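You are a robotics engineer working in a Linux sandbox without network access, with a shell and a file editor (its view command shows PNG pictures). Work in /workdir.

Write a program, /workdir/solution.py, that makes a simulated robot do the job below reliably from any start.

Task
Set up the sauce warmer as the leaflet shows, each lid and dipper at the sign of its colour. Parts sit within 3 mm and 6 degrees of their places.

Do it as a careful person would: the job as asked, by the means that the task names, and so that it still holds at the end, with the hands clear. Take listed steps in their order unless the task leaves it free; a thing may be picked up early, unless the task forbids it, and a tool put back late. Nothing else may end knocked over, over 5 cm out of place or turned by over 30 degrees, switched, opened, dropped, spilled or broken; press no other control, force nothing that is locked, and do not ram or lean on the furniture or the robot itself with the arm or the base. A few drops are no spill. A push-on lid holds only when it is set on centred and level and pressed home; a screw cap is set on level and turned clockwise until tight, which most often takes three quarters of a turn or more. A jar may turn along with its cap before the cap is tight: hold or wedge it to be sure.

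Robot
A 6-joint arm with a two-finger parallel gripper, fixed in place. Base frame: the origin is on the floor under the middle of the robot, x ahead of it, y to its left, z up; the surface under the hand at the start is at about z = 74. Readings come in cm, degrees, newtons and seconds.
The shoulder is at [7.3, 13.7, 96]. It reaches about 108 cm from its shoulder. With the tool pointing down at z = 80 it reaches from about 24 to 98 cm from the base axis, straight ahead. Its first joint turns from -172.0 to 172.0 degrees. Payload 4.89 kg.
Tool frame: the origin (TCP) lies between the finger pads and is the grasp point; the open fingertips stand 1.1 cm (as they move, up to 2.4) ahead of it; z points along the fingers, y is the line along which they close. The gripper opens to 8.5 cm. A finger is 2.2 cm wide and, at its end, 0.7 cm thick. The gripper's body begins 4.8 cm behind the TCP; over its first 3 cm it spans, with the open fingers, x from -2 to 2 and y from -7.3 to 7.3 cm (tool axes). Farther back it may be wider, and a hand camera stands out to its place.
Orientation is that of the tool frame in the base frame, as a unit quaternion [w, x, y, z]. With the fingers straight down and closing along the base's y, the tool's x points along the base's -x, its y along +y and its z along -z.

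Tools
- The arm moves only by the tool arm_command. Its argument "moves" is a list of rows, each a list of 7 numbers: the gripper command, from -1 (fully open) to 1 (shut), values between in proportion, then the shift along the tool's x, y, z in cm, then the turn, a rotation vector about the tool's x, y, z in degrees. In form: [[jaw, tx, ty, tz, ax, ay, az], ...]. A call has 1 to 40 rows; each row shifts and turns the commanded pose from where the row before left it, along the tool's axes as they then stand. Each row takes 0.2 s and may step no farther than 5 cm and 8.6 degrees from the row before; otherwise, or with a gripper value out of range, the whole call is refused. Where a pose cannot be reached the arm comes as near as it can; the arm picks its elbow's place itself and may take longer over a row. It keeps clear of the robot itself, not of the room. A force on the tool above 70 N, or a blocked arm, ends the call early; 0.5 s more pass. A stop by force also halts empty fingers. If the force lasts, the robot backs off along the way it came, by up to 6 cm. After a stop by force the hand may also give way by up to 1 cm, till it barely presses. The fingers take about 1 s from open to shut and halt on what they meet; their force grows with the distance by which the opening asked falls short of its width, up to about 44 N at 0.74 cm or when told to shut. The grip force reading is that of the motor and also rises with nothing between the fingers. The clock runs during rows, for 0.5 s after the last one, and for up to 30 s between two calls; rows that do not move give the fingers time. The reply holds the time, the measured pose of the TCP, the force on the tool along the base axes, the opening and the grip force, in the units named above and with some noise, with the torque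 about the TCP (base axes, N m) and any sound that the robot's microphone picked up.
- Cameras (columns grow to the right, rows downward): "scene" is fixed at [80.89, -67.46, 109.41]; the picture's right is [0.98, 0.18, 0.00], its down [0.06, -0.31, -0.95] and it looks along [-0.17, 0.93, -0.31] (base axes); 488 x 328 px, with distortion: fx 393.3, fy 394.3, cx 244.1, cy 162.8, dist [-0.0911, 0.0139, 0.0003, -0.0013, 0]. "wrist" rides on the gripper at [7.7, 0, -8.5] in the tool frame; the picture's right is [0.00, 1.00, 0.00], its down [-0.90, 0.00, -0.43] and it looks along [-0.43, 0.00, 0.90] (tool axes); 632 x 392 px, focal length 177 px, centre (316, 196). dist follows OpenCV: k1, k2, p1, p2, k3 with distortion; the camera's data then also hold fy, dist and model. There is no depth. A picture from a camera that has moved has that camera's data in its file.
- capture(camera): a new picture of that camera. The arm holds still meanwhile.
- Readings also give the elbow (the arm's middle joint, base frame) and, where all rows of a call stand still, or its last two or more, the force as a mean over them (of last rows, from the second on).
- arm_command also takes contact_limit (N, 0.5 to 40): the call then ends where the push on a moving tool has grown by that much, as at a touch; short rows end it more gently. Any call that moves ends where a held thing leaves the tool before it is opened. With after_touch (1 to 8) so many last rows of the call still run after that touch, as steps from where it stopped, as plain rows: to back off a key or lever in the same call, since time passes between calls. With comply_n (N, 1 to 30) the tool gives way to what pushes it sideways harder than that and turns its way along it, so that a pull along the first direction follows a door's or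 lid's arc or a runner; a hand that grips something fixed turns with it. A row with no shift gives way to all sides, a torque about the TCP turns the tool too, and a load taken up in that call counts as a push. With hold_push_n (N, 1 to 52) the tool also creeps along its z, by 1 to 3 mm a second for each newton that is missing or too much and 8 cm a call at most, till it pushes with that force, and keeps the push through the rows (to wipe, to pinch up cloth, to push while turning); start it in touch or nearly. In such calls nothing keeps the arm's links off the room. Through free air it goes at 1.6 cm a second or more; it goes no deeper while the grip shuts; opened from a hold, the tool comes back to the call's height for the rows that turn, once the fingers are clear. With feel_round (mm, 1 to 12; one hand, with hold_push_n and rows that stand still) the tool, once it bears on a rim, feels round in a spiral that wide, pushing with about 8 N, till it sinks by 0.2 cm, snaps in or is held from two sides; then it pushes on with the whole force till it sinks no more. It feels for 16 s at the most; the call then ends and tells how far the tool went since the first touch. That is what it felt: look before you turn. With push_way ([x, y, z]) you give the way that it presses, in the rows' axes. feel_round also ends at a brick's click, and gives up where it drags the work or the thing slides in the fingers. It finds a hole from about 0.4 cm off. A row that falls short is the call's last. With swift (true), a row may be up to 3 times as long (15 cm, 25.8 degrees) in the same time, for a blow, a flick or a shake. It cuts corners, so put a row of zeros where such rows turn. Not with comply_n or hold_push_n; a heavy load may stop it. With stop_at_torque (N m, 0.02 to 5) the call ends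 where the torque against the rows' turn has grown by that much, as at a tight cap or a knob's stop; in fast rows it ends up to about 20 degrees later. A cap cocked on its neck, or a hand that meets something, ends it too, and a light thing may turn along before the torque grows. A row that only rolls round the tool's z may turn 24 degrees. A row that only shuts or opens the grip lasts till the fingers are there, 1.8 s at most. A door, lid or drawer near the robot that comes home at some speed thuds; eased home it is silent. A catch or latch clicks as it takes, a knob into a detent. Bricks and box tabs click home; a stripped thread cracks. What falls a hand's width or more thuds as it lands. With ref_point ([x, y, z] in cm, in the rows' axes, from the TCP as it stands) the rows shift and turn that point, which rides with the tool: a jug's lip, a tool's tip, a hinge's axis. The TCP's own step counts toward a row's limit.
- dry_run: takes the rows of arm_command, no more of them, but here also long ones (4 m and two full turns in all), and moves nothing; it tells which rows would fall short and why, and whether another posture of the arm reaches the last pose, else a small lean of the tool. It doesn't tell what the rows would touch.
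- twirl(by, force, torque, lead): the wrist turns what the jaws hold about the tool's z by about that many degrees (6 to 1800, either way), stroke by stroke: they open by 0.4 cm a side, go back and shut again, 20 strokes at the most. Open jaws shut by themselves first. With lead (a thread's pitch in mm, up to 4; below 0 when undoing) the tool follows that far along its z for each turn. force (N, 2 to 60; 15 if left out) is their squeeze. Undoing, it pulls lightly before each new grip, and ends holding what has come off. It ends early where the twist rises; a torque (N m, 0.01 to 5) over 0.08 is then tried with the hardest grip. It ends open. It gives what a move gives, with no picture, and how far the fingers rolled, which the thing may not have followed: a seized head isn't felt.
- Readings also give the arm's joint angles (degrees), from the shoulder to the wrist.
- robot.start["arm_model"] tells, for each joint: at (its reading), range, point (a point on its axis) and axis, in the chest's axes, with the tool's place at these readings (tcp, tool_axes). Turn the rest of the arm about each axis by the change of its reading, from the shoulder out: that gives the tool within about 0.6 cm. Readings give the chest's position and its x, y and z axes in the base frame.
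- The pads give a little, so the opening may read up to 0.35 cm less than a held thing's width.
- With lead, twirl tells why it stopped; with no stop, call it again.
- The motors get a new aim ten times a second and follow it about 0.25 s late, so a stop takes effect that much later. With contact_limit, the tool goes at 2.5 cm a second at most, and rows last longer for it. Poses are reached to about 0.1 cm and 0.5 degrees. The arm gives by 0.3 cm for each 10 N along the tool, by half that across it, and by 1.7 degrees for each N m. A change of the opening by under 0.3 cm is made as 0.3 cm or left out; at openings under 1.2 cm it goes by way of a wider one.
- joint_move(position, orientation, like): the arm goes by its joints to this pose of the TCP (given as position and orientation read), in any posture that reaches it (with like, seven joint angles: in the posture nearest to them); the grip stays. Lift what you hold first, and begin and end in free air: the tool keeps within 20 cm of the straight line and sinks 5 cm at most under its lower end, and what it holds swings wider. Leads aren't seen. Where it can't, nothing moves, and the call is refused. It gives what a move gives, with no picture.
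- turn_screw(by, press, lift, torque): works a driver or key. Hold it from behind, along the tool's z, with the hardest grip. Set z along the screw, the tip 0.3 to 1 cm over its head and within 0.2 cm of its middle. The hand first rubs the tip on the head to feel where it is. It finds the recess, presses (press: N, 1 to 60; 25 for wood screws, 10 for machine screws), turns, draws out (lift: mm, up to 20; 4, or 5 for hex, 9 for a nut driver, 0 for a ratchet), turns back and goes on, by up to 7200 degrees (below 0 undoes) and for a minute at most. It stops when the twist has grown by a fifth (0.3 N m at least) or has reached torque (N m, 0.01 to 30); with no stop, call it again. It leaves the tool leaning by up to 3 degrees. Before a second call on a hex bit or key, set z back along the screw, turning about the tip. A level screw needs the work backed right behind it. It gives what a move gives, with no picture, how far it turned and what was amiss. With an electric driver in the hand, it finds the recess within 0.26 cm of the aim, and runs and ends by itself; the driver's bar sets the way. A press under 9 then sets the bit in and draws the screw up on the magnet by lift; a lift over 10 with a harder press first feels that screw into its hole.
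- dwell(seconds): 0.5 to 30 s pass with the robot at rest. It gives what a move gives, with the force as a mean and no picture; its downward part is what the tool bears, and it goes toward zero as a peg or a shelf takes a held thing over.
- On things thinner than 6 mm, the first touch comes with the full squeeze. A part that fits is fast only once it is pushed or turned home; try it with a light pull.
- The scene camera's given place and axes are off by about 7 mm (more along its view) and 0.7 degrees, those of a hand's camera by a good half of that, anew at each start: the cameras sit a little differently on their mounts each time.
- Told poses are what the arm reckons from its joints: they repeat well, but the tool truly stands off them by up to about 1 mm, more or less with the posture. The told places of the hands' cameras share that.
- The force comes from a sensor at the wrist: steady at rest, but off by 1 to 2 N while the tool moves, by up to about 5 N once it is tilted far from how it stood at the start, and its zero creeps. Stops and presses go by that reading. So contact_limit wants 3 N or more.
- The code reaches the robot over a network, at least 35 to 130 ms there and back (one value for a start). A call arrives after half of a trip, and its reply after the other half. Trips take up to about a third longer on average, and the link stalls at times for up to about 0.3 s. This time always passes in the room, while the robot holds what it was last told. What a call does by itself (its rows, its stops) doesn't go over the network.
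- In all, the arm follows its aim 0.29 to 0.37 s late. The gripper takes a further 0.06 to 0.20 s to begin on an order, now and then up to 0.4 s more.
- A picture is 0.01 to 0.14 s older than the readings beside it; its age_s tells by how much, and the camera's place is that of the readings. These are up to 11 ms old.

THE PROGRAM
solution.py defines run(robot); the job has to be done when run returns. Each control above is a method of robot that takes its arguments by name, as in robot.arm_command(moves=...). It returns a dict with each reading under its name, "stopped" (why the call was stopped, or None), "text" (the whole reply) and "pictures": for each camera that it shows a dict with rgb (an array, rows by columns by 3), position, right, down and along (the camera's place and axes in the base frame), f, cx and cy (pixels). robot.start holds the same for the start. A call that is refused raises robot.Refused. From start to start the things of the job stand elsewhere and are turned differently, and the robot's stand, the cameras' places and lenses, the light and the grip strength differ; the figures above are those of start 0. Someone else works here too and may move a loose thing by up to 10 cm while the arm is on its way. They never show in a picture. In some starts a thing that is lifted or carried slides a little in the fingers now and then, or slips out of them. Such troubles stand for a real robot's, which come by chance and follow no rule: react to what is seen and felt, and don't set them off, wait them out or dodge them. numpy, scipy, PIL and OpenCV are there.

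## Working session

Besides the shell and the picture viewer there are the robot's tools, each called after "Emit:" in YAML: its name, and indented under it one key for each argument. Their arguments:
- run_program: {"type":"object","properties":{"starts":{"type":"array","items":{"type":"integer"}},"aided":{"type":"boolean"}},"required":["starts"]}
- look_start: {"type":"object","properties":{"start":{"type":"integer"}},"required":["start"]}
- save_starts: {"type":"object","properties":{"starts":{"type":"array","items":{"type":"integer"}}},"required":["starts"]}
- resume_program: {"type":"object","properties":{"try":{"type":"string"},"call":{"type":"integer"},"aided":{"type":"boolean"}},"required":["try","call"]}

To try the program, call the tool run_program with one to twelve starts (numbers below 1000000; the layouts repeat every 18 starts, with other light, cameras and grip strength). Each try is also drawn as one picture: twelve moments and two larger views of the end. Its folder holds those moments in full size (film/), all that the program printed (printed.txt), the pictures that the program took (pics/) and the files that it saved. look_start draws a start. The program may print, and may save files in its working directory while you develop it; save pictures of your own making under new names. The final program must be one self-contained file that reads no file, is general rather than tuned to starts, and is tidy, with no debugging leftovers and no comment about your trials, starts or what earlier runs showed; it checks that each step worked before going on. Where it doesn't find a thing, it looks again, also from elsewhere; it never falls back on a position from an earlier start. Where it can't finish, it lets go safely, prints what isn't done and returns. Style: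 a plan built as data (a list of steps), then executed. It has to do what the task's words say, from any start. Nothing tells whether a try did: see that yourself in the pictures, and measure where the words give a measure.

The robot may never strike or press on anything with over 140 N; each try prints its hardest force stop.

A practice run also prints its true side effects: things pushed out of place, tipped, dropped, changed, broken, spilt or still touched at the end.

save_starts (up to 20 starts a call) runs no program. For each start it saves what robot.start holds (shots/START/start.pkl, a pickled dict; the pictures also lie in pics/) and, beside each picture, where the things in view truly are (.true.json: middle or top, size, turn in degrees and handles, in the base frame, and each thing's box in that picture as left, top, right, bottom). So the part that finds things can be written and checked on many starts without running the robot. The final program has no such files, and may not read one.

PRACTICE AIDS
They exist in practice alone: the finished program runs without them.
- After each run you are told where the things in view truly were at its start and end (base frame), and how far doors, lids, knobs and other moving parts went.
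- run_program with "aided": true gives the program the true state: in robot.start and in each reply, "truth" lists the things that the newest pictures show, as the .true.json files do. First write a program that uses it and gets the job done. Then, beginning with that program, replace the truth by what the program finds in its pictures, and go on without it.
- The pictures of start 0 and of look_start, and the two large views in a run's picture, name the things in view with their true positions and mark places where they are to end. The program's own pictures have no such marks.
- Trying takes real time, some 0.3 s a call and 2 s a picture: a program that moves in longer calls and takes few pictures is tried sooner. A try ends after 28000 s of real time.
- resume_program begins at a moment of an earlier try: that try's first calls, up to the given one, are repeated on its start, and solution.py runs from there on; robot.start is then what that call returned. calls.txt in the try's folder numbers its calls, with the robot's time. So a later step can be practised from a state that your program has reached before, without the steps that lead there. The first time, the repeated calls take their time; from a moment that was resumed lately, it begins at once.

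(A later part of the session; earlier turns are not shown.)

```bash
cd /workdir && cat src/a_geometry.py src/b_parts.py src/c_gripper.py
```

```text
"""Sets up the sauce warmer as its leaflet shows.

Every part is found by fitting a model of its edges to pictures of the hand camera. A grasp is
chosen that is clear of all other things both where the part lies and where it goes. The part is
looked at again in the hand, lowered into its seat by touch, and checked there.

Units are cm, degrees and newtons. A pose is a 4 x 4 matrix, in the robot's base frame unless
its name or comment says otherwise.
"""
import collections
import contextlib
import dataclasses
import functools
import itertools
from dataclasses import dataclass

import cv2
import numpy as np
from scipy import ndimage
from scipy.spatial.transform import Rotation


# ---------------------------------------------------------------------------------- geometry

X, Y, Z = np.eye(3)


def shift(*offset):
    pose = np.eye(4)
    pose[:3, 3] = np.ravel(offset)
    return pose


def spin(vector):
    """The turn about a vector by its length in degrees."""
    pose = np.eye(4)
    pose[:3, :3] = cv2.Rodrigues(np.radians(np.asarray(vector, float)))[0]
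    return pose


def spin_of(pose):
    return Rotation.from_matrix(pose[:3, :3]).as_rotvec(degrees=True)


def inverse(pose):
    return np.linalg.inv(pose)


def moved(pose, points):
    return np.asarray(points) @ pose[:3, :3].T + pose[:3, 3]


def norm(vectors):
    return np.linalg.norm(vectors, axis=-1)


def unit(vectors):
    return vectors / np.maximum(norm(vectors), 1e-9)[..., None]


def cross(a, b):
    """The cross product of two single vectors (much quicker than numpy's for these)."""
    return np.array([a[1] * b[2] - a[2] * b[1], a[2] * b[0] - a[0] * b[2], a[0] * b[1] - a[1] * b[0]])


def angle_between(a, b):
    return np.degrees(np.arccos(np.clip(unit(a) @ unit(b), -1, 1)))


def swing(a, b):
    """The shortest turn that takes direction a to direction b, as a vector."""
    return unit(cross(a, b)) * angle_between(a, b)


def nudged(pose, offset=(0, 0, 0), turn=(0, 0, 0), about=None):
    """The pose turned about a point (its own origin if none) and shifted, along the base axes."""
    about = pose[:3, 3] if about is None else about
    return shift(about + offset) @ spin(turn) @ shift(-about) @ pose


def heading(pose):
    return np.degrees(np.arctan2(pose[1, 0], pose[0, 0]))


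def wrapped(degrees):
    return (degrees + 180) % 360 - 180


def gap(pose, goal):
    """How far two poses lie apart, in cm and in degrees."""
    return norm(pose[:3, 3] - goal[:3, 3]), norm(spin_of(inverse(pose) @ goal))


def spaced(a, b, step):
    """Points about one step apart along a line, without its ends."""
    a, b = np.asarray(a, float), np.asarray(b, float)
    count = max(1, round(float(norm(b - a)) / step))
    return a + np.outer((np.arange(count) + 0.5) / count, b - a)


def ring(count):
    """Level directions, evenly spread."""
    angles = np.linspace(0, 2 * np.pi, count, endpoint=False)
    return np.c_[np.cos(angles), np.sin(angles), 0 * angles]


class Shape:
    """Boxes and upright cylinders with cuts through them, and the edges and colours they show."""

    def __init__(self, step=0.35):
        self.step = step
        self.solids, self.cuts = [], []     # rows of: middle, half size, whether round
        self.drums = []                     # round walls, whose outline moves with the view
        self.points, self.tangents = np.zeros((0, 3)), np.zeros((0, 3))
        self.facing = np.zeros((0, 3))      # the side from which alone an edge shows, if any
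        self.patches = {}                   # colour: rows of a point and its normal
        self.dyed = None                    # a solid that is all of one colour: see dye()
        self.mark = None                    # points round a word or a wick, and the side from which it shows

    def edge(self, points, tangents, facing):
        self.points = np.vstack([self.points, points])
        self.tangents = np.vstack([self.tangents, np.broadcast_to(tangents, points.shape)])
        self.facing = np.vstack([self.facing, np.broadcast_to(facing, points.shape)])

    def line(self, *corners, facing=0):
        for a, b in itertools.pairwise(np.array(corners, float)):
            self.edge(spaced(a, b, self.step), unit(b - a), facing)

    def rectangle(self, x, y, length, width, z, facing=0):
        self.line(*[(x + i * length / 2, y + j * width / 2, z)
                    for i, j in ((1, 1), (-1, 1), (-1, -1), (1, -1), (1, 1))], facing=facing)

    def circle(self, x, y, radius, z, facing=0):
        out = ring(4 * round(1.6 * radius / self.step))
        self.edge(out * radius + (x, y, z), np.cross(Z, out), facing)

    def box(self, x, y, length, width, low, high, edges="", cut=False):
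        (self.cuts if cut else self.solids).append(
            (x, y, (low + high) / 2, length / 2, width / 2, (high - low) / 2 + 0.01 * cut, 0))
        for z, facing in self.levels(low, high, edges):
            self.rectangle(x, y, length, width, z, facing)
        if "side" in edges:
            for i, j in itertools.product((-length / 2, length / 2), (-width / 2, width / 2)):
                self.line((x + i, y + j, low), (x + i, y + j, high))

    def cylinder(self, x, y, radius, low, high, edges="", cut=False):
        (self.cuts if cut else self.solids).append(
            (x, y, (low + high) / 2, radius, radius, (high - low) / 2 + 0.01 * cut, 1))
        for z, facing in self.levels(low, high, edges):
            self.circle(x, y, radius, z, facing)
        if "side" in edges:
            self.drums.append((spaced((x, y, low), (x, y, high), self.step), radius))

    @staticmethod
    def levels(low, high, edges):
        """A sheet shows only the outline of the face that is turned to the eye."""
        named = {"top": [(high, 0)], "foot": [(low, 0)], "sheet": [(high, Z), (low, -Z)]}
        return [level for name in edges.split() for level in named.get(name, [])]

    def paint(self, colour, points, normals=0):
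        """Points at which a colour shows; if they have normals, only while these point up."""
        rows = np.c_[points, np.broadcast_to(normals, np.shape(points))]
        self.patches[colour] = np.vstack([self.patches.get(colour, np.zeros((0, 6))), rows])

    def paint_wall(self, colour, radius, heights, rise=0.0):
        for z in heights:
            self.paint(colour, ring(16) * radius + z * Z, unit(ring(16) + rise * Z))

    def dye(self, colour, doubt=0.6):
        """The solid that was added last is all of a colour; a pixel of it without that colour casts so much doubt."""
        *middle, a, b, c, is_round = self.solids[-1]
        rim = ring(16) if is_round else np.array([(i, j, 0) for i in (-1, 1) for j in (-1, 1)])
        self.dyed = colour, doubt, np.vstack([rim + Z, rim - Z]) * (a, b, c) + middle

    def colours_at(self, pose):
        """For each colour that shows at a pose, where it does."""
        up = {colour: np.where(rows[:, 3:].any(1), rows[:, 3:] @ pose[2, :3], 1)
              for colour, rows in self.patches.items()}
        least = min(0.6, max(values.max() for values in up.values()) - 0.05)
        return {colour: moved(pose, rows[up[colour] > least, :3])
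                for colour, rows in self.patches.items() if up[colour].max() > least}

    def edges_from(self, eye):
        """Points and tangents of all edges, hidden or not, for an eye in the shape's frame."""
        shown = ((eye - self.points) * self.facing).sum(1) >= 0
        points, tangents = [self.points[shown]], [self.tangents[shown]]
        for axis, radius in self.drums:
            to_eye = (eye - axis[0]) * (1, 1, 0)
            cos = radius / max(norm(to_eye), 1e-6)
            if cos < 0.9:
                for side in (-1, 1):
                    out = cos * unit(to_eye) + side * np.sqrt(1 - cos ** 2) * np.cross(Z, unit(to_eye))
                    points.append(axis + radius * out)
                    tangents.append(np.tile(Z, (len(axis), 1)))
        return np.vstack(points), np.vstack(tangents)

    @staticmethod
    def crossings(bodies, starts, ways):
        """How far along each ray it enters and leaves each body."""
        bodies = np.array(bodies)
        at, ways = starts[:, None] - bodies[:, :3], np.where(abs(ways) < 1e-7, 1e-7, ways)[:, None]
        half, is_round = bodies[:, 3:6] * np.sign(ways), bodies[:, 6] > 0
        near, far = (-half - at) / ways, (half - at) / ways
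        enter, leave = near.max(-1), far.min(-1)
        a, b = (ways[..., :2] ** 2).sum(-1), (at * ways)[..., :2].sum(-1)
        root = np.sqrt(np.maximum(b * b - a * ((at[..., :2] ** 2).sum(-1) - bodies[:, 3] ** 2), 0))
        return (np.where(is_round, np.maximum(enter, (-b - root) / a), enter),
                np.where(is_round, np.minimum(leave, (-b + root) / a), leave))

    def hides(self, points, eye):
        """Which points the shape hides from an eye, all in the shape's frame."""
        ways = unit(eye - points)
        enter, leave = self.crossings(self.solids, points, ways)
        enter = np.maximum(enter, 0)
        blocked = (leave - enter > 0.06) & (enter < norm(eye - points)[:, None])
        if self.cuts:
            cut_in, cut_out = self.crossings(self.cuts, points, ways)
            blocked &= ~((cut_in[:, None] < enter[..., None] + 0.05)
                         & (cut_out[:, None] > leave[..., None] - 0.05)).any(-1)
        return blocked.any(-1)

    def distance(self, points, bore=2.0):
        """How far points in the shape's frame lie outside it (negative inside); round cuts go deeper by bore."""
        def nearest(bodies, bore):
            bodies = np.array(bodies)
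            at, is_round = points[:, None] - bodies[:, :3], bodies[:, 6] > 0
            x, y, z = np.moveaxis(abs(at) - bodies[:, 3:6], -1, 0)
            x = np.where(is_round, np.hypot(at[..., 0], at[..., 1]) - bodies[:, 3], x)
            over = np.stack([x, np.where(is_round, -np.inf, y), z - bore * is_round])
            return (np.sqrt((np.maximum(over, 0) ** 2).sum(0)) + np.minimum(over.max(0), 0)).min(1)
        outside = nearest(self.solids, 0)
        return np.maximum(outside, -nearest(self.cuts, bore)) if self.cuts else outside

    def outline(self):
        """Points about 1 cm apart along the rims of all its solids, and round the middle of tall round ones."""
        rims = Shape(step=1.0)
        for x, y, z, a, b, c, is_round in self.solids:
            if is_round:
                for level in (z - c, z, z + c) if c > 1 else (z - c, z + c):
                    rims.circle(x, y, a, level)
            else:
                rims.box(x, y, 2 * a, 2 * b, z - c, z + c, "top side foot")
        return rims.points

    def bounds(self):
        solids = np.array(self.solids)
        return (solids[:, :3] - solids[:, 3:6]).min(0), (solids[:, :3] + solids[:, 3:6]).max(0)

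    def middle(self):
        return np.mean(self.bounds, axis=0)

    def radius(self):
        return norm(self.bounds[1] - self.middle)


# ------------------------------------------------------------------------------------- parts
# A shape's origin is the middle of its foot. The base's x runs along it, its signs are at -y.

TABLE_HEIGHT = 74.0
BOARD_SIZE = np.array([88.0, 34.0])
BOARD_THICKNESS = 1.0
COLOURS = ("red", "green", "yellow")
PITCH = 9.0                                  # between the three places of the warmer
DECK = 1.8                                   # height of the base's deck
CANDLE_Y, DIPPER_Y, SIGN_Y = -1.0, 6.4, -7.84
PANEL_X, PANEL_HEIGHT, SIGN_HEIGHT = 14.0, 8.0, 4.38
PLATE_THICKNESS, RIM_THICKNESS, POT_HEIGHT, LID_PLUG = 0.5, 0.3, 5.2, 0.5


def either_way(*values):
    return sorted({sign * value for value in values for sign in (-1, 1)})


def board_shape():
    shape = Shape(step=1.5)
    shape.box(0, 0, *BOARD_SIZE, -BOARD_THICKNESS, 0, "top")
    shape.paint("wood", [(x, y, 0) for x in range(-43, 44, 2) for y in range(-16, 17, 4)])
    shape.paint("grey", [(x, y, 0) for x in range(-48, 49, 2) for y in range(-18, 19, 4)
                         if abs(x) > 44 or abs(y) > 17])
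    return shape


def leaflet_shape():
    shape = Shape(step=0.7)
    shape.box(0, 14.85, 42.0, 29.7, -0.3, 0, "top")
    shape.paint("white", [(x, y, 0) for x in np.linspace(-20, 20, 21) for y in (0.5, 1.5)]
                + [(x, y, 0) for x in either_way(17, 19, 20.5) for y in (3, 5, 7)])
    return shape


def base_shape():
    shape = Shape(step=0.5)
    shape.box(0, 0, 29.87, 17.47, 0, DECK, "top")
    for x in (-PITCH, 0, PITCH):
        for y, inner, top in ((CANDLE_Y, 2.29, 2.4), (DIPPER_Y, 1.89, 2.95)):
            shape.cylinder(x, y, inner + 0.3, DECK, top, "top foot")
            shape.cylinder(x, y, inner, DECK, top, "foot", cut=True)
            shape.circle(x, y, inner, top - 0.09)
        shape.box(x, SIGN_Y, 5.92, 1.21, DECK, 2.96, "top side foot")
        shape.box(x, SIGN_Y, 5.34, 0.6, DECK, 2.96, cut=True)
        shape.rectangle(x, SIGN_Y, 5.32, 0.57, 2.8)
    for x in (-PANEL_X, PANEL_X):
        shape.box(x, CANDLE_Y, 1.19, 9.68, DECK, 3.97, "top side foot")
        shape.box(x, CANDLE_Y, 0.64, 9.16, DECK, 3.97, cut=True)
        shape.rectangle(x, CANDLE_Y, 0.62, 9.14, 3.8)
    shape.paint("grey", [(x, y, DECK) for x in (-13, -4.5, 4.5, 13) for y in (-6.5, -3, 2, 5, 8)])
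    return shape


def candle_shape():
    shape = Shape(step=0.25)
    shape.cylinder(0, 0, 2.19, 0, 2.18, "top side foot")
    shape.circle(0, 0, 2.0, 2.18)
    shape.paint("white", np.vstack([ring(8) * 1.6, ring(4) * 0.7]) + (0, 0, 2.17), Z)
    shape.paint("grey", ring(8) * 1.3, -Z)
    shape.paint_wall("grey", 2.1, (0.6, 1.6), -0.2)
    shape.mark = np.mgrid[-0.5:0.51:0.1, -0.5:0.51:0.1, 2.3:2.4].reshape(3, -1).T, Z
    return shape


def panel_shape(faces=True):
    """Without its faces, only its corners: all that tells its pose when it is seen edge on."""
    shape = Shape(step=0.3)
    shape.box(0, 0, 0.47, 8.94, 0, PANEL_HEIGHT - 0.02)
    shape.box(0, 0, 0.47, 3.96, PANEL_HEIGHT - 0.02, 8.95)
    shape.box(0, 0, 0.47, 3.44, 8.95, 9.19)
    corners = [(4.47, 0), (4.47, 7.98), (1.98, 7.98), (1.72, 9.19)]
    corners += [(-y, z) for y, z in corners[::-1]]
    for y, z in corners:
        shape.edge(np.array([(x, y, z) for x in (-0.1, 0, 0.1)]), X, 0)
    for side in (-1, 1) if faces else ():
        x = 0.23 * side
        shape.line(*[(x, y, z) for y, z in corners + corners[:1]])
        for y in either_way(0.8, 2.4):
            shape.line((x, y - 0.19, 2.84), (x, y - 0.19, 6.34), (x, y + 0.19, 6.34),
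                       (x, y + 0.19, 2.84), (x, y - 0.19, 2.84), facing=side * X)
    shape.paint("grey", [(0, y, 8.0) for y in either_way(2.6, 3.3, 4)] + [(0, y, 9.1) for y in (-1.3, 0, 1.3)], Z)
    for side in (X, -X):
        shape.paint("grey", [(0, y, z) for y in (-3.5, 0, 3.5) for z in (1.2, 4.5, 7.2)], side)
    return shape


def plate_shape():
    shape = Shape(step=0.45)
    shape.box(0, 0, 30.46, 9.43, 0, PLATE_THICKNESS, "sheet")
    for x in (-PITCH, 0, PITCH):
        shape.cylinder(x, 0, 3.7, 0, PLATE_THICKNESS, "sheet", cut=True)
    for x in (-PANEL_X, PANEL_X):
        shape.box(x, 0, 0.65, 4.19, 0, PLATE_THICKNESS, "sheet", cut=True)
    shape.paint("grey", [(x, y, PLATE_THICKNESS) for x in (-13, -4.5, 4.5, 13) for y in (-3.5, 3.5)])
    return shape


def pot_shape():
    shape = Shape(step=0.3)
    shape.cylinder(0, 0, 4.17, POT_HEIGHT - RIM_THICKNESS, POT_HEIGHT - 0.02, "sheet")
    shape.cylinder(0, 0, 3.58, 0, POT_HEIGHT - RIM_THICKNESS, "side")
    shape.cylinder(0, 0, 3.43, 0.15, POT_HEIGHT - 0.02, "top foot", cut=True)
    shape.circle(0, 0, 3.58, 0, facing=-Z)
    shape.paint("grey", np.vstack([ring(12) * 3.8, ring(4) * 2]) + (0, 0, POT_HEIGHT - 0.05), Z)
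    shape.paint("grey", ring(8) * 2.5, -Z)
    shape.paint_wall("grey", 3.5, (1.2, 3.6), -0.2)
    return shape


def lid_shape(colour):
    shape = Shape(step=0.25)
    shape.cylinder(0, 0, 3.25, 0, LID_PLUG)
    shape.cylinder(0, 0, 4.1, LID_PLUG, 0.8, "sheet")
    shape.cylinder(0, 0, 1.06, 0.8, 3.1, "top side foot")
    shape.dye(colour)
    shape.paint(colour, [(x, y, z) for x, y, _ in ring(4) * 0.6 for z in (1.5, 2.7)], Z)
    shape.paint_wall(colour, 0.6, (1.5, 2.7), 0.5)
    shape.paint("grey", ring(12) * 3.5 + (0, 0, 0.8))
    return shape


def dipper_shape(colour):
    """The stem stands on the cup's +y side."""
    shape = Shape(step=0.25)
    shape.cylinder(0, 0, 1.78, 0, 3.0, "top side")
    shape.cylinder(0, 0, 1.62, 0.15, 3.0, cut=True)
    shape.circle(0, 0, 1.78, 0, facing=-Z)
    shape.box(0, 1.5, 0.98, 0.22, 3.05, 10.0, "side")
    shape.box(0, 1.5, 1.48, 1.06, 10.08, 13.92, "top side foot")
    shape.dye(colour)
    shape.paint(colour, [(x, 1.5, z) for x in (-0.35, 0.35) for z in (10.7, 11.6, 12.5, 13.4)])
    return shape


def sign_shape(colour):
    shape = Shape(step=0.25)
    shape.box(0, 0, 5.14, 0.47, 0, SIGN_HEIGHT, "top side foot")
    shape.dye(colour, doubt=2.0)
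    shape.paint(colour, [(x, 0, z) for x in (-2.2, -1.1, 0, 1.1, 2.2) for z in (4.0, 3.5, 1.6)])
    shape.mark = np.mgrid[-2:2.01:0.1, 0:1, 2.6:3.51:0.15].reshape(3, -1).T, 0 * X
    return shape


def blocks(*boxes):
    shape = Shape()
    for box in boxes:
        shape.box(*box)
    return shape


def slotted(length, width, height):
    """A stand for a sheet."""
    shape = blocks((0, 0, length, width, 0, height))
    shape.box(0, 0, length - 0.65, width - 0.65, 0, height, cut=True)
    return shape


def table_shape():
    """The board and the table, sunk a little under what lies on them, and the wall, in the board's frame."""
    return blocks((0, 0, *BOARD_SIZE, -2, -0.1), (0, 20, 146, 79, -5, -0.1 - BOARD_THICKNESS),
                  (0, 62, 200, 8, -5, 80))


@dataclass(frozen=True, eq=False)
class Grasp:
    """A way to hold a part: the tool's pose in the part's frame."""
    tool: np.ndarray
    width: float
    cost: float
    sidle: float = 0.0              # the fingers come in from this far along the tool's x
    wedging: tuple = ()             # the tool's poses from closing the fingers on, if it then leans over
    grounded: bool = False          # the fingertips go down to what the part lies on
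    rearing: bool = False           # the part is stood up on its foot before it is lifted
    makeshift: bool = False         # it is not sure enough to put the part into its seat
    profile: Shape = None           # what shows of the part in the fingers, if that is not its shape

    @property
    def first(self):
        """The tool's pose in which the fingers close."""
        return self.wedging[0] if self.wedging else self.tool

    @property
    def opening(self):
        return min(self.width + (0.95 if self.grounded else 1.2), FULL_OPENING)


def grasps(points, closings, width, leans, depths, cost=0.0, sidles=(0.0,), **traits):
    """Grasps from above, leaning about the closing line, with the tips some depth past a point."""
    result = []
    for point, closing, lean, sidle in itertools.product(points, closings, leans, sidles):
        axes, along = np.eye(4), -X if closing[2] else -Z
        axes[:3, :3] = np.c_[cross(closing, along), closing, along]
        result += [Grasp(shift(point) @ axes @ spin(lean * Y) @ shift(0, 0, depth - fingertip(width)),
                         width, cost + min(abs(lean), 75) / 50 + 0.7 * rank, sidle, **traits)
                   for rank, depth in enumerate(depths)]
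    return result


def all_round(points, closings, width, depth, leans=range(-180, 180, 20), **traits):
    """Grasps that only serve to get a part out of an awkward place."""
    return grasps(points, closings, width, leans, (depth,), 1.5, makeshift=True, **traits)


def flat_grasps(height, closings, width, leans, **traits):
    """Grasps on the edges of a sheet that lies flat: the fingers' lowest corners are at its far face."""
    result = []
    for grasp in grasps([0 * X], closings, width, either_way(*leans), (0,), 2, grounded=True, **traits):
        down = unit(grasp.tool[:3, 2] * (1, 1, 0))
        corners = moved(grasp.tool, [(x, 0, fingertip(width)) for x in (-1.1, 1.1)])
        lowest = corners[(corners @ (down + 0.01 * Z)).argmax()]
        result.append(dataclasses.replace(grasp, tool=shift(0.1 * down + height * Z - lowest) @ grasp.tool))
    return result


def wedge_grasps():
    """The plate is too wide for the fingers, and too heavy to stay level when pinched off its middle.

    So a bridge between its holes is pinched and raised and, while the far end still rests, the hand
    leans over until one finger is under the bridge and the other on top.
    """
    result = []
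    for side in (-1, 1):
        bridge = np.array([side * PITCH / 2, 0, PLATE_THICKNESS / 2])
        for grasp in grasps([bridge], (X, -X), 1.45, [0], (1.35,)):
            *path, tool = [nudged(shift(-0.5 * Z) @ grasp.tool, lift * Z, -lean * side * Y, bridge)
                           for lift, lean in ((2.0, 13), (2.7, 26), (2.7, 55), (0, 43))]
            result.append(dataclasses.replace(grasp, tool=tool, wedging=(grasp.tool, *path), grounded=True))
    return result


@dataclass(frozen=True, eq=False)
class Kind:
    name: str
    shape: Shape
    symmetry: int           # so many turns about its z leave it the same; 0 if it is round
    rests: tuple            # how it may stand: (turn, heights of its lowest point over the board)
    tumbles: tuple = ()     # the turns in which it may lie after a fall, the handiest first
    grasps: tuple = ()
    stand: Shape = None     # what holds it up at the start
    entry: float = 0.0      # how deep it goes into its seat
    drop: float = 0.0       # how far over its seat the fingers have to let it go
    play: float = 0.0       # how far off the middle of its seat it is sure to go in
    steady: tuple = (0,)    # the tilts at which it can be let go on the board, to end up standing

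    def equivalents(self, pose):
        """The poses that are the same as one, for all that shows."""
        return [pose @ spin(turn * Z) for turn in range(0, 360, 360 // (self.symmetry or 24))]

    @property
    def falls(self):
        """The rests in which it may lie on the board or the table."""
        return tuple((turn, [height]) for turn in self.tumbles for height in (0, -BOARD_THICKNESS))

    def slants(self):
        """Turns in which it may lie or lean on other things after a fall, unless they are too many to try."""
        tilts = range(5, 31, 5) if self.shape.radius > 10 else range(20, 180, 25)
        rolls = range(0, 360 // self.symmetry, 45) if self.symmetry else [0]
        leaning = [spin_of(spin(tilt * X) @ spin(roll * Z)) for tilt in tilts for roll in rolls]
        return [0 * X, *self.tumbles, *leaning] if self.tumbles and self.symmetry != 1 else []


def make_kinds():
    on_board, on_table = (0 * X, [0.0]), (0 * X, [-BOARD_THICKNESS])

    def anywhere(tilt):
        return on_board, on_table, (tilt * X, [-BOARD_THICKNESS])
    rolled = [spin_of(spin((94.5 + 6.5 * np.cos(np.radians(roll))) * X) @ spin(roll * Z))
              for roll in range(0, 360, 40)]
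    both_x, both_y, both_z, edge_on = (X, -X), (Y, -Y), (Z, -Z), panel_shape(faces=False)
    kinds = [
        Kind("leaflet", leaflet_shape(), 1, ((60 * X, [-0.8]),), stand=blocks((0, 14, 41.6, 27, -15, -0.3))),
        Kind("base", base_shape(), 1, (on_board,)),
        Kind("plate", plate_shape(), 2, ((0 * X, [1.5]),), (0 * X,), wedge_grasps(),
             blocks(*[(x, 0, 0.6, 11, -1.5, 0) for x in either_way(PITCH / 2)]), entry=1.2, play=0.04),
        Kind("pot", pot_shape(), 0, anywhere(15), (-97 * Y, 180 * Y),
             grasps([(0, 0, 5.05)], [Y], 8.3, either_way(0, 12, 24, 36), (0.8,), sidles=(-3, 3))
             + grasps([(0, 0, 2.0)], [Y], 7.16, either_way(*range(60, 181, 15)), (0.8,), cost=1)
             + all_round([(2.6, 0, 2.6)], both_z, 5.2, 0.8, [0])
             + all_round([(3.8, 0, 5.05)], both_x, 0.74, 0.8, either_way(0, 25, 50)),
             entry=4.9, drop=0.9, play=0.05),
        Kind("candle", candle_shape(), 0, anywhere(19), (-90 * Y, 180 * Y),
             grasps([(0, 0, 1.75)], [Y], 4.38, either_way(0, 12, 24, 36, 48, 60), (0.8, 0.45))
             + grasps([(0, 0, 1.0)], [Y], 4.38, either_way(*range(75, 181, 15)), (0.6, 0), cost=1)
             + all_round([(1.2, 0, 1.1)], both_z, 2.18, 0.6, [0]), entry=0.6),
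        *(Kind(f"{colour} lid", lid_shape(colour), 0, anywhere(15), (-141 * Y, 180 * Y),
               grasps([(0, 0, 2.4)], [Y], 2.2, either_way(0, 12, 24, 36, 48), (1.15, 0.7))
               + all_round([(0, 0, 2.2)], [Y], 2.2, 0.6, either_way(60, 75, 90, 105))
               + all_round([(0, 0, 0.65)], [Y], 8.2, 0.8, either_way(*range(45, 136, 15)))
               + all_round([(0, 0, 0.65)], [Y], 8.2, 0.8, either_way(150, 165, 180), sidles=(-3, 3))
               + all_round([(2.7, 0, 0.4)], both_z, 0.8, 0.5, [0]), entry=0.5, play=0.1, steady=(0, 30, 55))
          for colour in COLOURS),
        *(Kind(f"{colour} sign", sign_shape(colour), 2, (on_board,), (90 * X,),
               grasps([(0, 0, 3.4)], both_x, 5.2, either_way(*range(0, 100, 12)), (1.4, 0.9))
               + grasps(np.outer((0.8, 2.0, 3.2), Z), both_x, 5.2, either_way(*range(45, 181, 15)), (0.3,), cost=0.5)
               + flat_grasps(3.4, both_x, 5.2, (35, 48, 60, 90, 115))
               + all_round([(0, 0, 2.2)], both_z, 4.38, 0.3, either_way(90), grounded=True)
               + all_round([(0, 0, 2.2)], both_y, 0.5, -0.8, range(-180, 180, 30)),
               slotted(6.1, 1.3, 1.25), entry=1.2)
          for colour in COLOURS),
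        *(Kind(f"{colour} dipper", dipper_shape(colour), 1, (on_board, on_table), rolled,
               grasps([(0, 1.5, 12.2)], both_y, 1.2, either_way(0, 15, 30, 45, 60), (1.5,))
               + grasps([(0, 1.5, 12.2)], both_x, 1.6, either_way(0, 15, 30, 45, 60), (1.5,))
               + grasps([(0, 0, 1.8)], ring(24), 3.6, either_way(40, 50, 62, 75, 90, 105, 120), (0.6,))
               + all_round([(0, -0.4, 1.5)], both_z, 3.0, 0.5)
               + all_round([(0, 1.5, 5.5), (0, 1.5, 8)], both_x, 0.98, 0.5, either_way(60, 90, 120))
               + all_round([(0, 1.5, 12)], both_x, 1.6, 0.3, either_way(75, 90, 110, 130))
               + all_round([(0, 1.5, 12)], both_y, 1.2, 0.3, either_way(75, 90, 110, 130)),
               entry=1.2)
          for colour in COLOURS),
        Kind("panel", panel_shape(), 2, (on_board,), (90 * Y,),
             grasps([(0, 0, 8.0)], both_x, 0.5, either_way(0, 15, 30, 45), (1.5,), profile=edge_on)
             + grasps([(0, y, 7.0) for y in either_way(2.8)], both_x, 0.5, either_way(*range(0, 61, 15)), (1.5,),
                      cost=1, profile=edge_on)
             + flat_grasps(8.8, both_y, 3.96, (35, 45, 55), rearing=True)
             + all_round([(0, y, 4.0) for y in either_way(3.3)], both_z, 7.98, 0.3, (0, 180), grounded=True)
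             + all_round([(0, y, 4.0) for y in either_way(3.3)], both_z, 7.98, 0.3, range(-180, 180, 30))
             + all_round([(0, y, z) for y in (-3.2, 0, 3.2) for z in (1.2, 4, 6.8)], both_x, 0.5, 0,
                         range(-180, 180, 30)),
             slotted(1.3, 9.9, 1.6), entry=2.2, steady=())]
    return {kind.name: kind for kind in kinds}


# ----------------------------------------------------------------------------------- gripper

FULL_OPENING = 8.5
CAMERA_IN_TOOL = shift(7.65, 0, -8.6) @ spin(-25.46 * Y) @ spin(90 * Z)


def fingertip(opening):
    """How far ahead of the TCP the fingertips stand."""
    return np.sqrt(5.715 ** 2 - (opening / 2 - 0.6) ** 2) - 3.265


def finger_blocks(opening):
    """The fingers, their links and the palm as convex blocks: (outline in y and z, half of x)."""
    y, z = opening / 2, fingertip(opening)
    elbow = (6.4 + 0.17 * y, -6.0 - 0.7 * y)
    right = [([(y, z), (y + 0.75, z), (y + 0.75, z - 3.8), (y, z - 3.8)], 1.1),
             ([(y + 0.7, z - 0.6), (y + 1.4, z - 0.8), (y + 1.45, z - 4.4), (y + 0.7, z - 4.4)], 1.0),
             ([(y + 0.1, z - 3.9), (y + 1.5, z - 3.8), (y + 1.5, z - 5.0), (1.9, -8.6), (0.6, -7.8),
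               (y + 0.1, z - 4.6)], 1.95),
             ([(y + 1.4, z - 4.2), (y + 3.0, z - 4.2), (y + 3.45, z - 4.8), elbow,
               (elbow[0] - 0.6, elbow[1] - 1.2), (3.0, -9.8), (y + 1.4, z - 5.4)], 1.4)]
    left = [([(-a, b) for a, b in outline], half) for outline, half in right]
    palm = [(1.6, -4.9), (3.0, -6.0), (4.3, -9.0), (3.8, -10.5)]
    return right + left + [(palm + [(-a, b) for a, b in palm[::-1]], 1.9)]


@functools.cache
def hand_shape(opening):
    """The gripper roughly, for what it hides from its own camera."""
    tip = fingertip(opening)
    return blocks((0, 0, 3.9, 13, -10, -4.9),
                  *[(0, y, 2.2, 1.4, tip - 4, tip) for y in either_way(opening / 2 + 0.7)],
                  *[(0, y, 3.9, 3.3, -5, tip - 3.9) for y in either_way(opening / 2 + 1.7)])


@functools.cache
def hand_balls(opening):
    """Small balls all over the gripper, its camera and the wrist: rows of x, y, z and radius."""
    balls = []
    for outline, half in finger_blocks(opening):
        fine = half < 1.2
        step, radius = (0.55, 0.0) if fine else (1.2, 0.2)
        rim = np.vstack([np.vstack([a, spaced(a, b, step)])
                         for a, b in itertools.pairwise(outline + outline[:1])])
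        sides = np.linspace(-half, half, 3)
        balls += [(x, y, z, radius) for x in sides for y, z in rim]
        balls += [(x, *np.mean(outline, axis=0), radius) for x in sides]
    balls += [(0, 0, z, 4.0) for z in (-14, -17, -20)] + [(x, y, -11, 0.8) for x, y, _ in 3.2 * ring(12)]
    balls += [(-4.3, y, z, 1.3) for y in (-0.9, 0.9) for z in (-9.6, -11.4)]
    balls += [(8.4, 0, -10.2, 2.1), (6.5, 0, -11.5, 1.5), (4.5, 0, -12.5, 1.5)]
    return np.array(balls)
```

```bash
cd /workdir && cat src/g_world.py src/f_arm.py
```

```text
# ---------------------------------------------------------------------------------- planning

AMPLE = 3.0         # clearances beyond this are not told apart
BACK_OFF = 6.0      # from here, along its axis, the tool goes straight in to a grasp
HOVER = 1.0         # a part is lined up this far over the mouth of its seat
TOUCH = 0.4         # the fingertips feel their way down from this high
LINK_RADIUS = 6.0
AWKWARD = 4.5       # from this cost of a transfer on, a detour is worth a thought
REGRASP = 1.2       # the cost of putting a part down and taking it anew


@dataclass(eq=False)
class Thing:
    kind: Kind
    pose: np.ndarray
    place: np.ndarray = None        # where it sits in the frame of the warmer's base, once it does
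    lost: bool = False              # it is no longer at its pose

    @property
    def middle(self):
        return moved(self.pose, self.kind.shape.middle)


@dataclass(frozen=True, eq=False)
class Transfer:
    """A part's pose and its goal, each turned as suits the grasp."""
    cost: float
    thing: Thing
    grasp: Grasp
    source: np.ndarray
    goal: np.ndarray


def raised(pose, by):
    return shift(0, 0, by) @ pose


def way_in(pose, grasp):
    """The corners of the tool's way to a grasp of a part at a pose."""
    tool = pose @ grasp.first
    beside = tool @ shift(grasp.sidle, 0, 0)
    return [beside @ shift(0, 0, -BACK_OFF), beside, tool]


def lowest(shape, pose):
    return moved(pose, shape.outline)[:, 2].min()


def way_out(shape, pose, grasp):
    """The corners of the tool's way as it lifts a part."""
    if grasp.wedging:
        return [*(pose @ tool for tool in grasp.wedging[1:]), raised(pose @ grasp.tool, 5)]
    arc = [nudged(pose, turn=k / 6 * swing(pose[:3, 2], Z)) for k in range(1, 7) if grasp.rearing]
    arc = [raised(stage, lowest(shape, pose) + 0.2 - lowest(shape, stage)) @ grasp.tool for stage in arc]
    return arc + [raised(arc[-1] if arc else pose @ grasp.tool, by) for by in (2, 4)]


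def tipped(shape, rest, grasp):
    """The pose from which a part sinks into a rest: just over it and, if the hand would lie too flat, tipped up."""
    lean = swing((rest @ grasp.tool)[:3, 2], -Z)
    turn = unit(lean) * min(norm(lean) - 45, 50) * (norm(lean) > 65)
    pose = nudged(rest, turn=turn, about=moved(rest, shape.middle))
    return raised(pose, lowest(shape, rest) + 2 * TOUCH - lowest(shape, pose))


def clearance(balls, bodies):
    """The least distance from balls (rows of x, y, z, radius) to (shape, pose) bodies."""
    least = AMPLE
    low, high = (balls[:, :3] - balls[:, 3:]).min(0), (balls[:, :3] + balls[:, 3:]).max(0)
    for shape, pose in bodies:
        middle = moved(pose, shape.middle)
        if norm(middle - np.clip(middle, low, high)) < shape.radius + least:
            local = (balls[:, :3] - pose[:3, 3]) @ pose[:3, :3]
            near = np.maximum(shape.bounds[0] - local, local - shape.bounds[1]).max(1) < least + balls[:, 3]
            if near.any():
                least = min(least, (shape.distance(local[near]) - balls[near, 3]).min())
    return least


def risk(room):
    """The cost of working with some clearance."""
    return 5 * ramp(room, 1.3, 0) ** 2 if room > 0.12 else np.inf


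def placed(balls, poses):
    return np.vstack([np.c_[moved(pose, balls[:, :3]), balls[:, 3]] for pose in poses])


class World:
    """What stands where, and the grasps and routes that keep clear of it."""

    def __init__(self, links):
        self.links, self.things, self.stands = links, [], {}
        self.board = shift(0, 0, TABLE_HEIGHT + BOARD_THICKNESS)
        self.furniture = []
        self.load = self.grasp = None       # the thing in the hand, which is not among the things
        self.shunned = []                   # tool poses at which the present step has failed
        self.pedestal = blocks((0, 0, 34, 27, 0, 80), (6, 0, 17, 17, 80, 104))

    def bodies(self, *but):
        return [(thing.kind.shape, thing.pose) for thing in self.things
                if thing not in but and not thing.lost] + [*self.stands.values()]

    def obstacles(self, *but):
        """All that the hand could hit; the robot's own pedestal comes last."""
        return [*self.bodies(*but), *((shape, self.board) for shape in self.furniture),
                (self.pedestal, np.eye(4))]

    @property
    def carried(self):
        """The shape in the hand and its pose in the tool's frame, if there is one."""
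        return self.load and (self.load.kind.shape, inverse(self.grasp.tool))

    def riders(self, thing):
        """The things that go along when one moves."""
        return [other for other in self.things if thing.kind.name == "base" and other.place is not None]

    def relocate(self, thing, pose):
        change = pose @ inverse(thing.pose)
        for other in [thing, *self.riders(thing)]:
            other.pose = change @ other.pose
        if thing.kind.name == "leaflet":
            self.stands[thing] = thing.kind.stand, pose

    def hand_clearance(self, poses, opening, bodies, load=None):
        """The clearance of the hand, of a (shape, pose) load in it and of the arm at tool poses."""
        solved = [self.links.solve(pose) for pose in poses]
        if min(room for room, _, _ in solved) < 0:
            return -1.0
        balls = hand_balls(round(opening, 1))
        if load:
            balls = np.vstack([balls, np.insert(moved(load[1], load[0].outline), 3, 0.1, axis=1)])
        links = np.insert(np.vstack([points for _, _, points in solved]), 3, LINK_RADIUS, axis=1)
        return min(clearance(placed(balls, poses), bodies), clearance(links, bodies[:-1]))

    def hidden(self, thing, pose, grasp):
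        """How much of the lower end of a held part the hand and other things hide from the camera."""
        outline, tool = thing.kind.shape.outline, pose @ grasp.tool
        eye = moved(tool, CAMERA_IN_TOOL[:3, 3])
        points = moved(pose, outline[outline[:, 2] < 3.5][::3])
        hidden = np.zeros(len(points), bool)
        for shape, at in [(hand_shape(grasp.width), tool), *self.bodies(thing)]:
            if norm(moved(at, shape.middle) - pose[:3, 3]) < shape.radius + 15:
                hidden |= shape.hides(moved(inverse(at), points), moved(inverse(at), eye))
        return hidden.mean()

    def cheapest(self, poses, grasp, rate, near, limit):
        """(cost, pose) for the pose of a part at which a grasp is best, or None."""
        roll_now, ranked, best = self.links.solve(near)[1], [], None
        for pose in poses:
            tool = pose @ grasp.tool
            lean = angle_between(tool[:3, 2], -Z)
            room, roll, _ = self.links.solve(tool) if lean < 70 else (0, 0, 0)
            if room > 0:
                failures = sum(np.less(gap(tool, other), (5, 25)).all() for other in self.shunned)
                ranked.append((lean / 50 + ramp(room, 4, 0) + abs(roll - roll_now) / 500 + failures, pose))
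        for cost, pose in sorted(ranked, key=lambda pair: pair[0]):
            if cost >= limit:
                break
            cost += rate(pose)
            if cost < limit:
                limit, best = cost, (cost, pose)
        return best

    def pick_clearance(self, thing, grasp, pose):
        own, (far, beside, tool) = [(thing.kind.shape, pose)], way_in(pose, grasp)
        way = [tool, beside, beside @ shift(0, 0, -2), beside @ shift(0, 0, -4), far]
        balls = hand_balls(round(grasp.opening, 1))
        if (placed(balls, [tool])[:, 2].min() + grasp.grounded < self.board[2, 3] - BOARD_THICKNESS
                or clearance(placed(balls, way), own) < min(0.15, (grasp.opening - grasp.width) / 4)):
            return -1.0
        out, obstacles = way_out(thing.kind.shape, pose, grasp), self.obstacles(thing)
        ways = [*way, self.above(far, far[2, 3] + 4)], [*out, raised(out[-1], 3)]
        return min(self.hand_clearance([raised(tool, TOUCH * grasp.grounded) for tool in tools], opening, obstacles)
                   for tools, opening in zip(ways, (grasp.opening, grasp.width)))

    def way_up(self, start, pose):
        """The tool's way as it lifts its load from a pose; from under other things, it first draws it aside."""
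        shape, bodies = self.load.kind.shape, self.bodies()
        way, balls = way_out(shape, pose, self.grasp), np.insert(moved(pose, shape.outline), 3, 0, axis=1)

        def headroom(offset):
            return min(0.6, clearance(placed(balls, [shift(offset + z * Z) for z in np.arange(2.5, 14, 0.5)]), bodies))

        def room(offset):
            tools = [*line(raised(start, 1), shift(offset + Z) @ start, 1), *(shift(offset) @ tool for tool in way)]
            return min(headroom(offset), 0.1 + self.hand_clearance(tools, self.grasp.width, self.obstacles(),
                                                                   self.carried)) - 0.03 * norm(offset)
        if headroom(0 * X) < 0.4 and not self.grasp.wedging:
            offset = max((far * side for far in (1.5, 3, 5, 8) for side in ring(12)), key=room)
            if room(offset) > headroom(0 * X):
                return [raised(start, 1), shift(offset + Z) @ start, *(shift(offset) @ tool for tool in way)]
        return way

    def place_clearance(self, thing, grasp, goal):
        tool = raised(goal @ grasp.tool, thing.kind.drop)
        way = [tool @ shift(0, 0, -by) for by in (0, 2, 4, BACK_OFF)] + [raised(tool, by) for by in (2, 5, 9)]
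        allowance = 1.0 if thing.kind.drop else 0.0     # these fingertips end just over the plate
        return min(self.hand_clearance(way[:1], grasp.opening, self.obstacles(thing)) * (1 + 5 * allowance),
                   self.hand_clearance(way[1:], grasp.opening, self.obstacles(thing)))

    def best_source(self, thing, grasp, source, near, limit):
        if grasp.grounded and not grasp.wedging and abs(source[2, 2]) > 0.5:
            return None
        return self.cheapest(thing.kind.equivalents(source), grasp,
                             lambda pose: risk(self.pick_clearance(thing, grasp, pose)), near, limit)

    def best_goal(self, thing, grasp, goals, near, limit=np.inf):
        def rate(goal):
            cost = risk(self.place_clearance(thing, grasp, goal))
            return cost if cost > limit else cost + 4 * ramp(
                self.hidden(thing, raised(goal, thing.kind.entry + HOVER / 2), grasp), 0.35, 0.9)
        return self.cheapest(goals, grasp, rate, near, limit)

    def transfer(self, thing, source, goals, near, limit=np.inf, picks=None, makeshifts=False):
        """The best way to take a part from a pose to one of some others, or None.

        If the grasps that are clear there are known, picks gives the best source for each.
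        """
        best = None
        for grasp in sorted(picks or thing.kind.grasps, key=lambda grasp: grasp.cost):
            if not goals or grasp.cost >= limit or grasp.makeshift > makeshifts:
                continue
            pick = picks[grasp] if picks else self.best_source(thing, grasp, source, near, limit - grasp.cost)
            put = pick and self.best_goal(thing, grasp, goals, pick[1] @ grasp.tool, limit - grasp.cost - pick[0])
            if put:
                limit = grasp.cost + pick[0] + put[0]
                best = Transfer(limit, thing, grasp, pick[1], put[1])
        return best

    def free_spots(self, thing):
        """Places on the board with room round them, those in easy reach first."""
        spots, bodies = [], self.bodies(thing)
        for x, y in itertools.product(range(-39, 40, 3), range(-12, 13, 2)):
            spot = self.board @ shift(x, y, 0)
            room = min(10, *(BOARD_SIZE / 2 + 2 - np.abs([x, y])),
                       *(shape.distance(moved(inverse(pose), [spot[:3, 3] + Z]))[0] for shape, pose in bodies))
            spots.append((abs(norm((spot[:3, 3] - self.links.shoulder)[:2]) - 55) / 8 - room, spot))
        chosen = []
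        for _, spot in sorted(spots, key=lambda pair: pair[0]):
            if len(chosen) < 4 and all(gap(spot, other)[0] > 10 for other in chosen):
                chosen.append(spot)
        return chosen

    def resting_poses(self, thing, turn, spot):
        """Poses, headed every way, in which a part can lie at a spot without touching anything."""
        shape, pose = thing.kind.shape, spin(turn)
        pose = shift(-moved(pose, shape.middle) * (1, 1, 0) - lowest(shape, pose) * Z) @ pose
        poses = [spot @ spin(yaw * Z) @ pose for yaw in range(0, 360, 20)]
        return [pose for pose in poses
                if clearance(np.insert(moved(pose, shape.outline), 3, 0, axis=1), self.bodies(thing)) > 1.5
                and (abs(moved(inverse(self.board) @ pose, shape.outline)[:, :2]) < BOARD_SIZE / 2 + 1).all()]

    def stand_up(self, thing, source, spot, near, limit, picks=None):
        """The best transfer that leaves a part upright at a spot, or None."""
        for tilt in thing.kind.steady:
            goals = self.resting_poses(thing, -tilt * Y, spot)
            if transfer := self.transfer(thing, source, goals, near, limit, picks, makeshifts=True):
                return transfer
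        return None

    def lay_down(self, thing, rest, near, limit, picks):
        """The best transfer that leaves a part lying in a rest, or None."""
        best = None
        for grasp, pick in picks.items():
            goal = tipped(thing.kind.shape, rest, grasp)
            if transfer := self.transfer(thing, thing.pose, [goal], near, limit, {grasp: pick}, makeshifts=True):
                best, limit = transfer, transfer.cost
        return best

    def lying_poses(self, thing, spot):
        """Poses in which a fallen part can be laid at a spot; one that can roll stays rolled as it is."""
        turn = spin_of(thing.pose) if thing.kind.symmetry == 1 else thing.kind.tumbles[0]
        return self.resting_poses(thing, turn, spot) if thing.pose[2, 2] < 0.9 else []

    def next_move(self, things, goals, near):
        """The transfer of one of some parts to a goal or, if that is awkward, to a free spot; or None.

        There the part is stood up or, if it has fallen, only laid as suits the grasp after that.
        A way by several moves costs what the worst of them does.
        """
        best, limit, stops = None, np.inf, []
        for thing in things:
            if transfer := self.transfer(thing, thing.pose, goals, near, limit):
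                best, limit = transfer, transfer.cost
        for thing in things if limit > AWKWARD else []:
            picks = {grasp: pick for grasp in thing.kind.grasps
                     if (pick := self.best_source(thing, grasp, thing.pose, near, limit))}
            stops += [(thing, picks, spot) for spot in self.free_spots(thing) if picks]
        for thing, picks, spot in stops:
            if transfer := self.stand_up(thing, thing.pose, spot, near, limit - REGRASP, picks):
                upright = nudged(transfer.goal, turn=swing(transfer.goal[:3, 2], Z))
                then = self.transfer(thing, upright, goals, near)
                cost = max(transfer.cost, then.cost if then else 2 * AWKWARD) + REGRASP
                best, limit = (transfer, cost) if cost < limit else (best, limit)
        for rank, (thing, picks, spot) in enumerate(stops):
            for rest in self.lying_poses(thing, spot) if limit > 2 * AWKWARD or not rank else []:
                most = limit - 2 * REGRASP
                transfer = self.lay_down(thing, rest, near, most, picks)
                if then := transfer and (self.transfer(thing, rest, goals, near, most)
                                         or self.stand_up(thing, rest, spot, near, most)):
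                    best, limit = transfer, max(transfer.cost, then.cost) + 2 * REGRASP
        return best

    def traverse(self, start, goal, bulge):
        """Poses a row apart, on a line or (with a bulge) on an arc round the shoulder.

        The wrist turns the way in which its last joint has room.
        """
        ends = np.array([start[:3, 3], goal[:3, 3]]) - self.links.shoulder
        bearings, radii = np.degrees(np.arctan2(ends[:, 1], ends[:, 0])), norm(ends[:, :2])
        (yaw, lean), (last_yaw, last_lean) = yaw_and_lean(start), yaw_and_lean(goal)
        turn = bearings[1] - bearings[0] - (self.links.solve(goal)[1] - self.links.solve(start)[1])
        turn += wrapped(last_yaw - yaw - turn)
        length = norm(ends[1] - ends[0]) * (1.3 if bulge else 1) + 2 * abs(bulge)
        count = int(max(length / 3.5, (abs(turn) + norm(last_lean - lean)) / 7.5)) + 1
        poses = []
        for part in np.arange(1, count + 1) / count:
            mix = np.array([1 - part, part])
            radius = mix @ radii + bulge * np.sin(np.pi * part)
            at = moved(spin(mix @ bearings * Z), (radius, 0, mix @ ends[:, 2])) if bulge else mix @ ends
            poses.append(tool_pose(at + self.links.shoulder, yaw + part * turn, mix @ [lean, last_lean]))
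        return poses

    def above(self, pose, height):
        """A tool pose straight over one or back along its axis, as near to a height as can be reached."""
        rise = height - pose[2, 3]
        options = (option for by in [rise, *np.arange(rise - 1, 0, -1), 0]
                   for option in (raised(pose, by), pose @ shift(0, 0, by / pose[2, 2])))
        return next((option for option in options if self.links.solve(option)[0] > 0), pose)

    def routes(self, start, goal, opening, bodies, load=None):
        """Lists of poses that lead over everything to a goal; a load stays as low as is safe."""
        margin, floor = (2.0, min(start[2, 3], goal[2, 3])) if load else (2.5, max(start[2, 3], goal[2, 3]))

        def least_height(pose, low):
            return next((height for height in np.arange(low, floor + 38, 1.5) if self.hand_clearance(
                [self.above(pose, height)], opening, bodies, load) > margin), np.inf)
        for rise, bulge in itertools.product((0, 5, 12, 20), (0, 1, 10, -10)):
            poses = [start, *self.traverse(start, goal, bulge)]
            lows = np.maximum(floor + rise, [start[2, 3], *[0] * (len(poses) - 2), goal[2, 3]])
            least = np.array([*map(least_height, poses, lows)])
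            if np.isfinite(least).all():
                apart = abs(np.subtract.outer(*[np.arange(len(poses))] * 2))
                heights = (least - 2.5 * np.maximum(apart - 1, 0)).max(1)
                heights = np.minimum(np.maximum.accumulate(heights), np.maximum.accumulate(heights[::-1])[::-1])
                across = [*map(self.above, poses, heights)]
                across[1:] = [pose for a, b in itertools.pairwise(across) for pose in line(a, b, 4.6)]
                if all(self.hand_clearance(across[k:k + 4], opening, bodies, load) > 0.7 * margin
                       for k in range(0, len(across), 4)):
                    yield [*line(start, across[0]), *across, *line(across[-1], goal), goal]


# --------------------------------------------------------------------------------------- arm

class Trouble(Exception):
    """Something did not go as planned; the step may be tried again."""

    weight = 1      # it uses up so many of the step's attempts


class Gone(Trouble):
    """A long search for a thing was in vain."""

    weight = 5


class BadHold(Trouble):
    """The part in the hand has to be put down and taken anew."""


class Missing(Trouble):
    """Things are not where they were thought to be."""

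    def __init__(self, things, reason=None):
        super().__init__(reason or "not where it was: " + ", ".join(thing.kind.name for thing in things))
        self.things = things


def tool_pose(position, yaw, lean=(0, 0, 0)):
    """The tool pointing down, its camera behind it as seen along yaw, then leaned by a turn."""
    return shift(position) @ spin(lean) @ spin(yaw * Z) @ spin(180 * Y)


def yaw_and_lean(pose):
    lean = swing(-Z, pose[:3, 2])
    return heading(spin(-lean) @ pose @ spin(-180 * Y)), lean


def line(start, goal, step=3.0):
    """Poses along a straight move, a step apart at most."""
    offset, turn = goal[:3, 3] - start[:3, 3], spin_of(goal @ inverse(start))
    count = int(max(norm(offset) / step, norm(turn) / min(8.0, 4 * step))) + 1
    return [nudged(start, offset * k / count, turn * k / count) for k in range(1, count + 1)]


class Links:
    """The arm's inverse kinematics in the posture it starts in: elbow up, wrist outward."""

    MAST = (-5.0, -14.0)        # stands on the pedestal, behind the arm
    # for angles of the first joint, how far the upper arm can lean back before it nears the mast
    LEAN_BACK = (-5, 20, 30, 42, 72, 100, 115), (50, 37, 23, 16, 14.5, 5, 0)

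    def __init__(self, start):
        model = start["arm_model"]
        point, axis = np.array(model["point"]) + start["chest position"], np.array(model["axis"])
        sideways, tcp = axis[1], np.add(model["tcp"], start["chest position"])

        def in_plane(vector):
            return norm(vector - sideways * (vector @ sideways))
        self.shoulder = point[0]
        self.upper, self.fore = in_plane(point[3] - point[1]), in_plane(point[4] - point[3])
        self.offset = (point[5] - point[0]) @ sideways
        self.hand = (tcp - point[5]) @ axis[6]
        self.knuckle = in_plane(tcp - self.hand * axis[6] - point[5])

    def solve(self, pose):
        """For a tool pose: room left to the arm's limits, last joint angle, points along the arm."""
        along = pose[:3, 2]
        wrist = pose[:3, 3] - self.hand * along - self.shoulder
        turn = np.arctan2(wrist[1], wrist[0]) - np.arcsin(min(1, self.offset / np.hypot(*wrist[:2])))
        out, sideways = np.array([np.cos(turn), np.sin(turn), 0]), np.array([-np.sin(turn), np.cos(turn), 0])
        back = unit(cross(sideways, along))
        joint = wrist + self.knuckle * back
        forearm_end = joint - self.offset * sideways
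        span = norm(forearm_end)
        roll = np.degrees(np.arctan2(cross(back, pose[:3, 0]) @ along, back @ pose[:3, 0]))
        foot = (self.upper ** 2 - self.fore ** 2 + span ** 2) / (2 * span)
        elbow = unit(forearm_end) * foot + cross(unit(forearm_end), sideways) * np.sqrt(
            max(self.upper ** 2 - foot ** 2, 0))
        points = self.shoulder + [wrist, (wrist + joint) / 2, joint, (joint + forearm_end) / 2,
                                  *(forearm_end + np.outer(np.arange(6) / 5, elbow - forearm_end))]
        lean_back = np.degrees(np.arctan2(-elbow @ out, elbow[2]))
        room = min(self.upper + self.fore - 1.0 - span, span - 15.0, forearm_end @ out - 5.0,
                   (168 - abs(roll)) / 3, (60 - abs(angle_between(sideways, along) - 90)) / 3,
                   norm(points[:8, :2] - self.MAST).min() - 12.0,
                   (np.interp(np.degrees(turn), *self.LEAN_BACK) - lean_back) / 2)
        return room, roll, points


class Arm:
    """The robot's controls in terms of poses, and its latest readings."""

    def __init__(self, robot):
        self.robot, self.links, self.mount = robot, Links(robot.start), Mount()
        self.jaw = -1.0
        self.note(robot.start)

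    def note(self, reply):
        w, x, y, z = reply["orientation"]
        self.pose = shift(reply["position"])
        self.pose[:3, :3] = Rotation.from_quat([x, y, z, w]).as_matrix()
        self.opening, self.force = reply["gripper_width"], np.array(reply["ft_force"])
        self.stopped = reply["stopped"] or ("out of reach" if "out of reach" in reply["text"] else None)

    def rows(self, poses):
        steps = [inverse(a) @ b for a, b in itertools.pairwise([self.pose, *poses])]
        return [[self.jaw, *step[:3, 3].tolist(), *spin_of(step).tolist()] for step in steps]

    def can_follow(self, route, then):
        """Whether the arm can go along a route, and then on to up to ten poses."""
        some = route[::-(len(route) // 30 + 1)][::-1]
        return "fall short" not in self.robot.dry_run(moves=self.rows([*some, *then]))["text"]

    def follow(self, poses, **options):
        """Goes through poses that lie a row apart. Tells whether it got through without a stop."""
        rows = self.rows(poses)
        for start in range(0, len(rows), 40):
            self.note(self.robot.arm_command(moves=rows[start:start + 40], **options))
            if self.stopped:
                return False
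        return True

    def glide(self, *legs, **options):
        """Goes straight from goal to goal, each given with its step. Tells whether it got through."""
        poses = [self.pose]
        for goal, step in legs:
            poses += [*line(poses[-1], goal, step), goal]
        return self.follow(poses[1:], **options)

    def settle(self, goal, points):
        """Goes to a pose near by, again and again till some points of the tool are well in line."""
        for _ in range(4):
            if norm((moved(self.pose, points) - moved(goal, points)) * (1, 1, 0.3)).max() < 0.06:
                break
            if not self.glide((goal, 0.5)):
                raise Trouble(f"the arm was stopped: {self.stopped}")

    def set_opening(self, opening):
        self.jaw = float(np.clip(1 - 2 * opening / FULL_OPENING, -1, 1))
        self.follow([self.pose, self.pose])

    def look(self):
        picture = self.robot.capture(camera="wrist")["pictures"]["wrist"]
        return View(picture, self.opening, self.mount)
```

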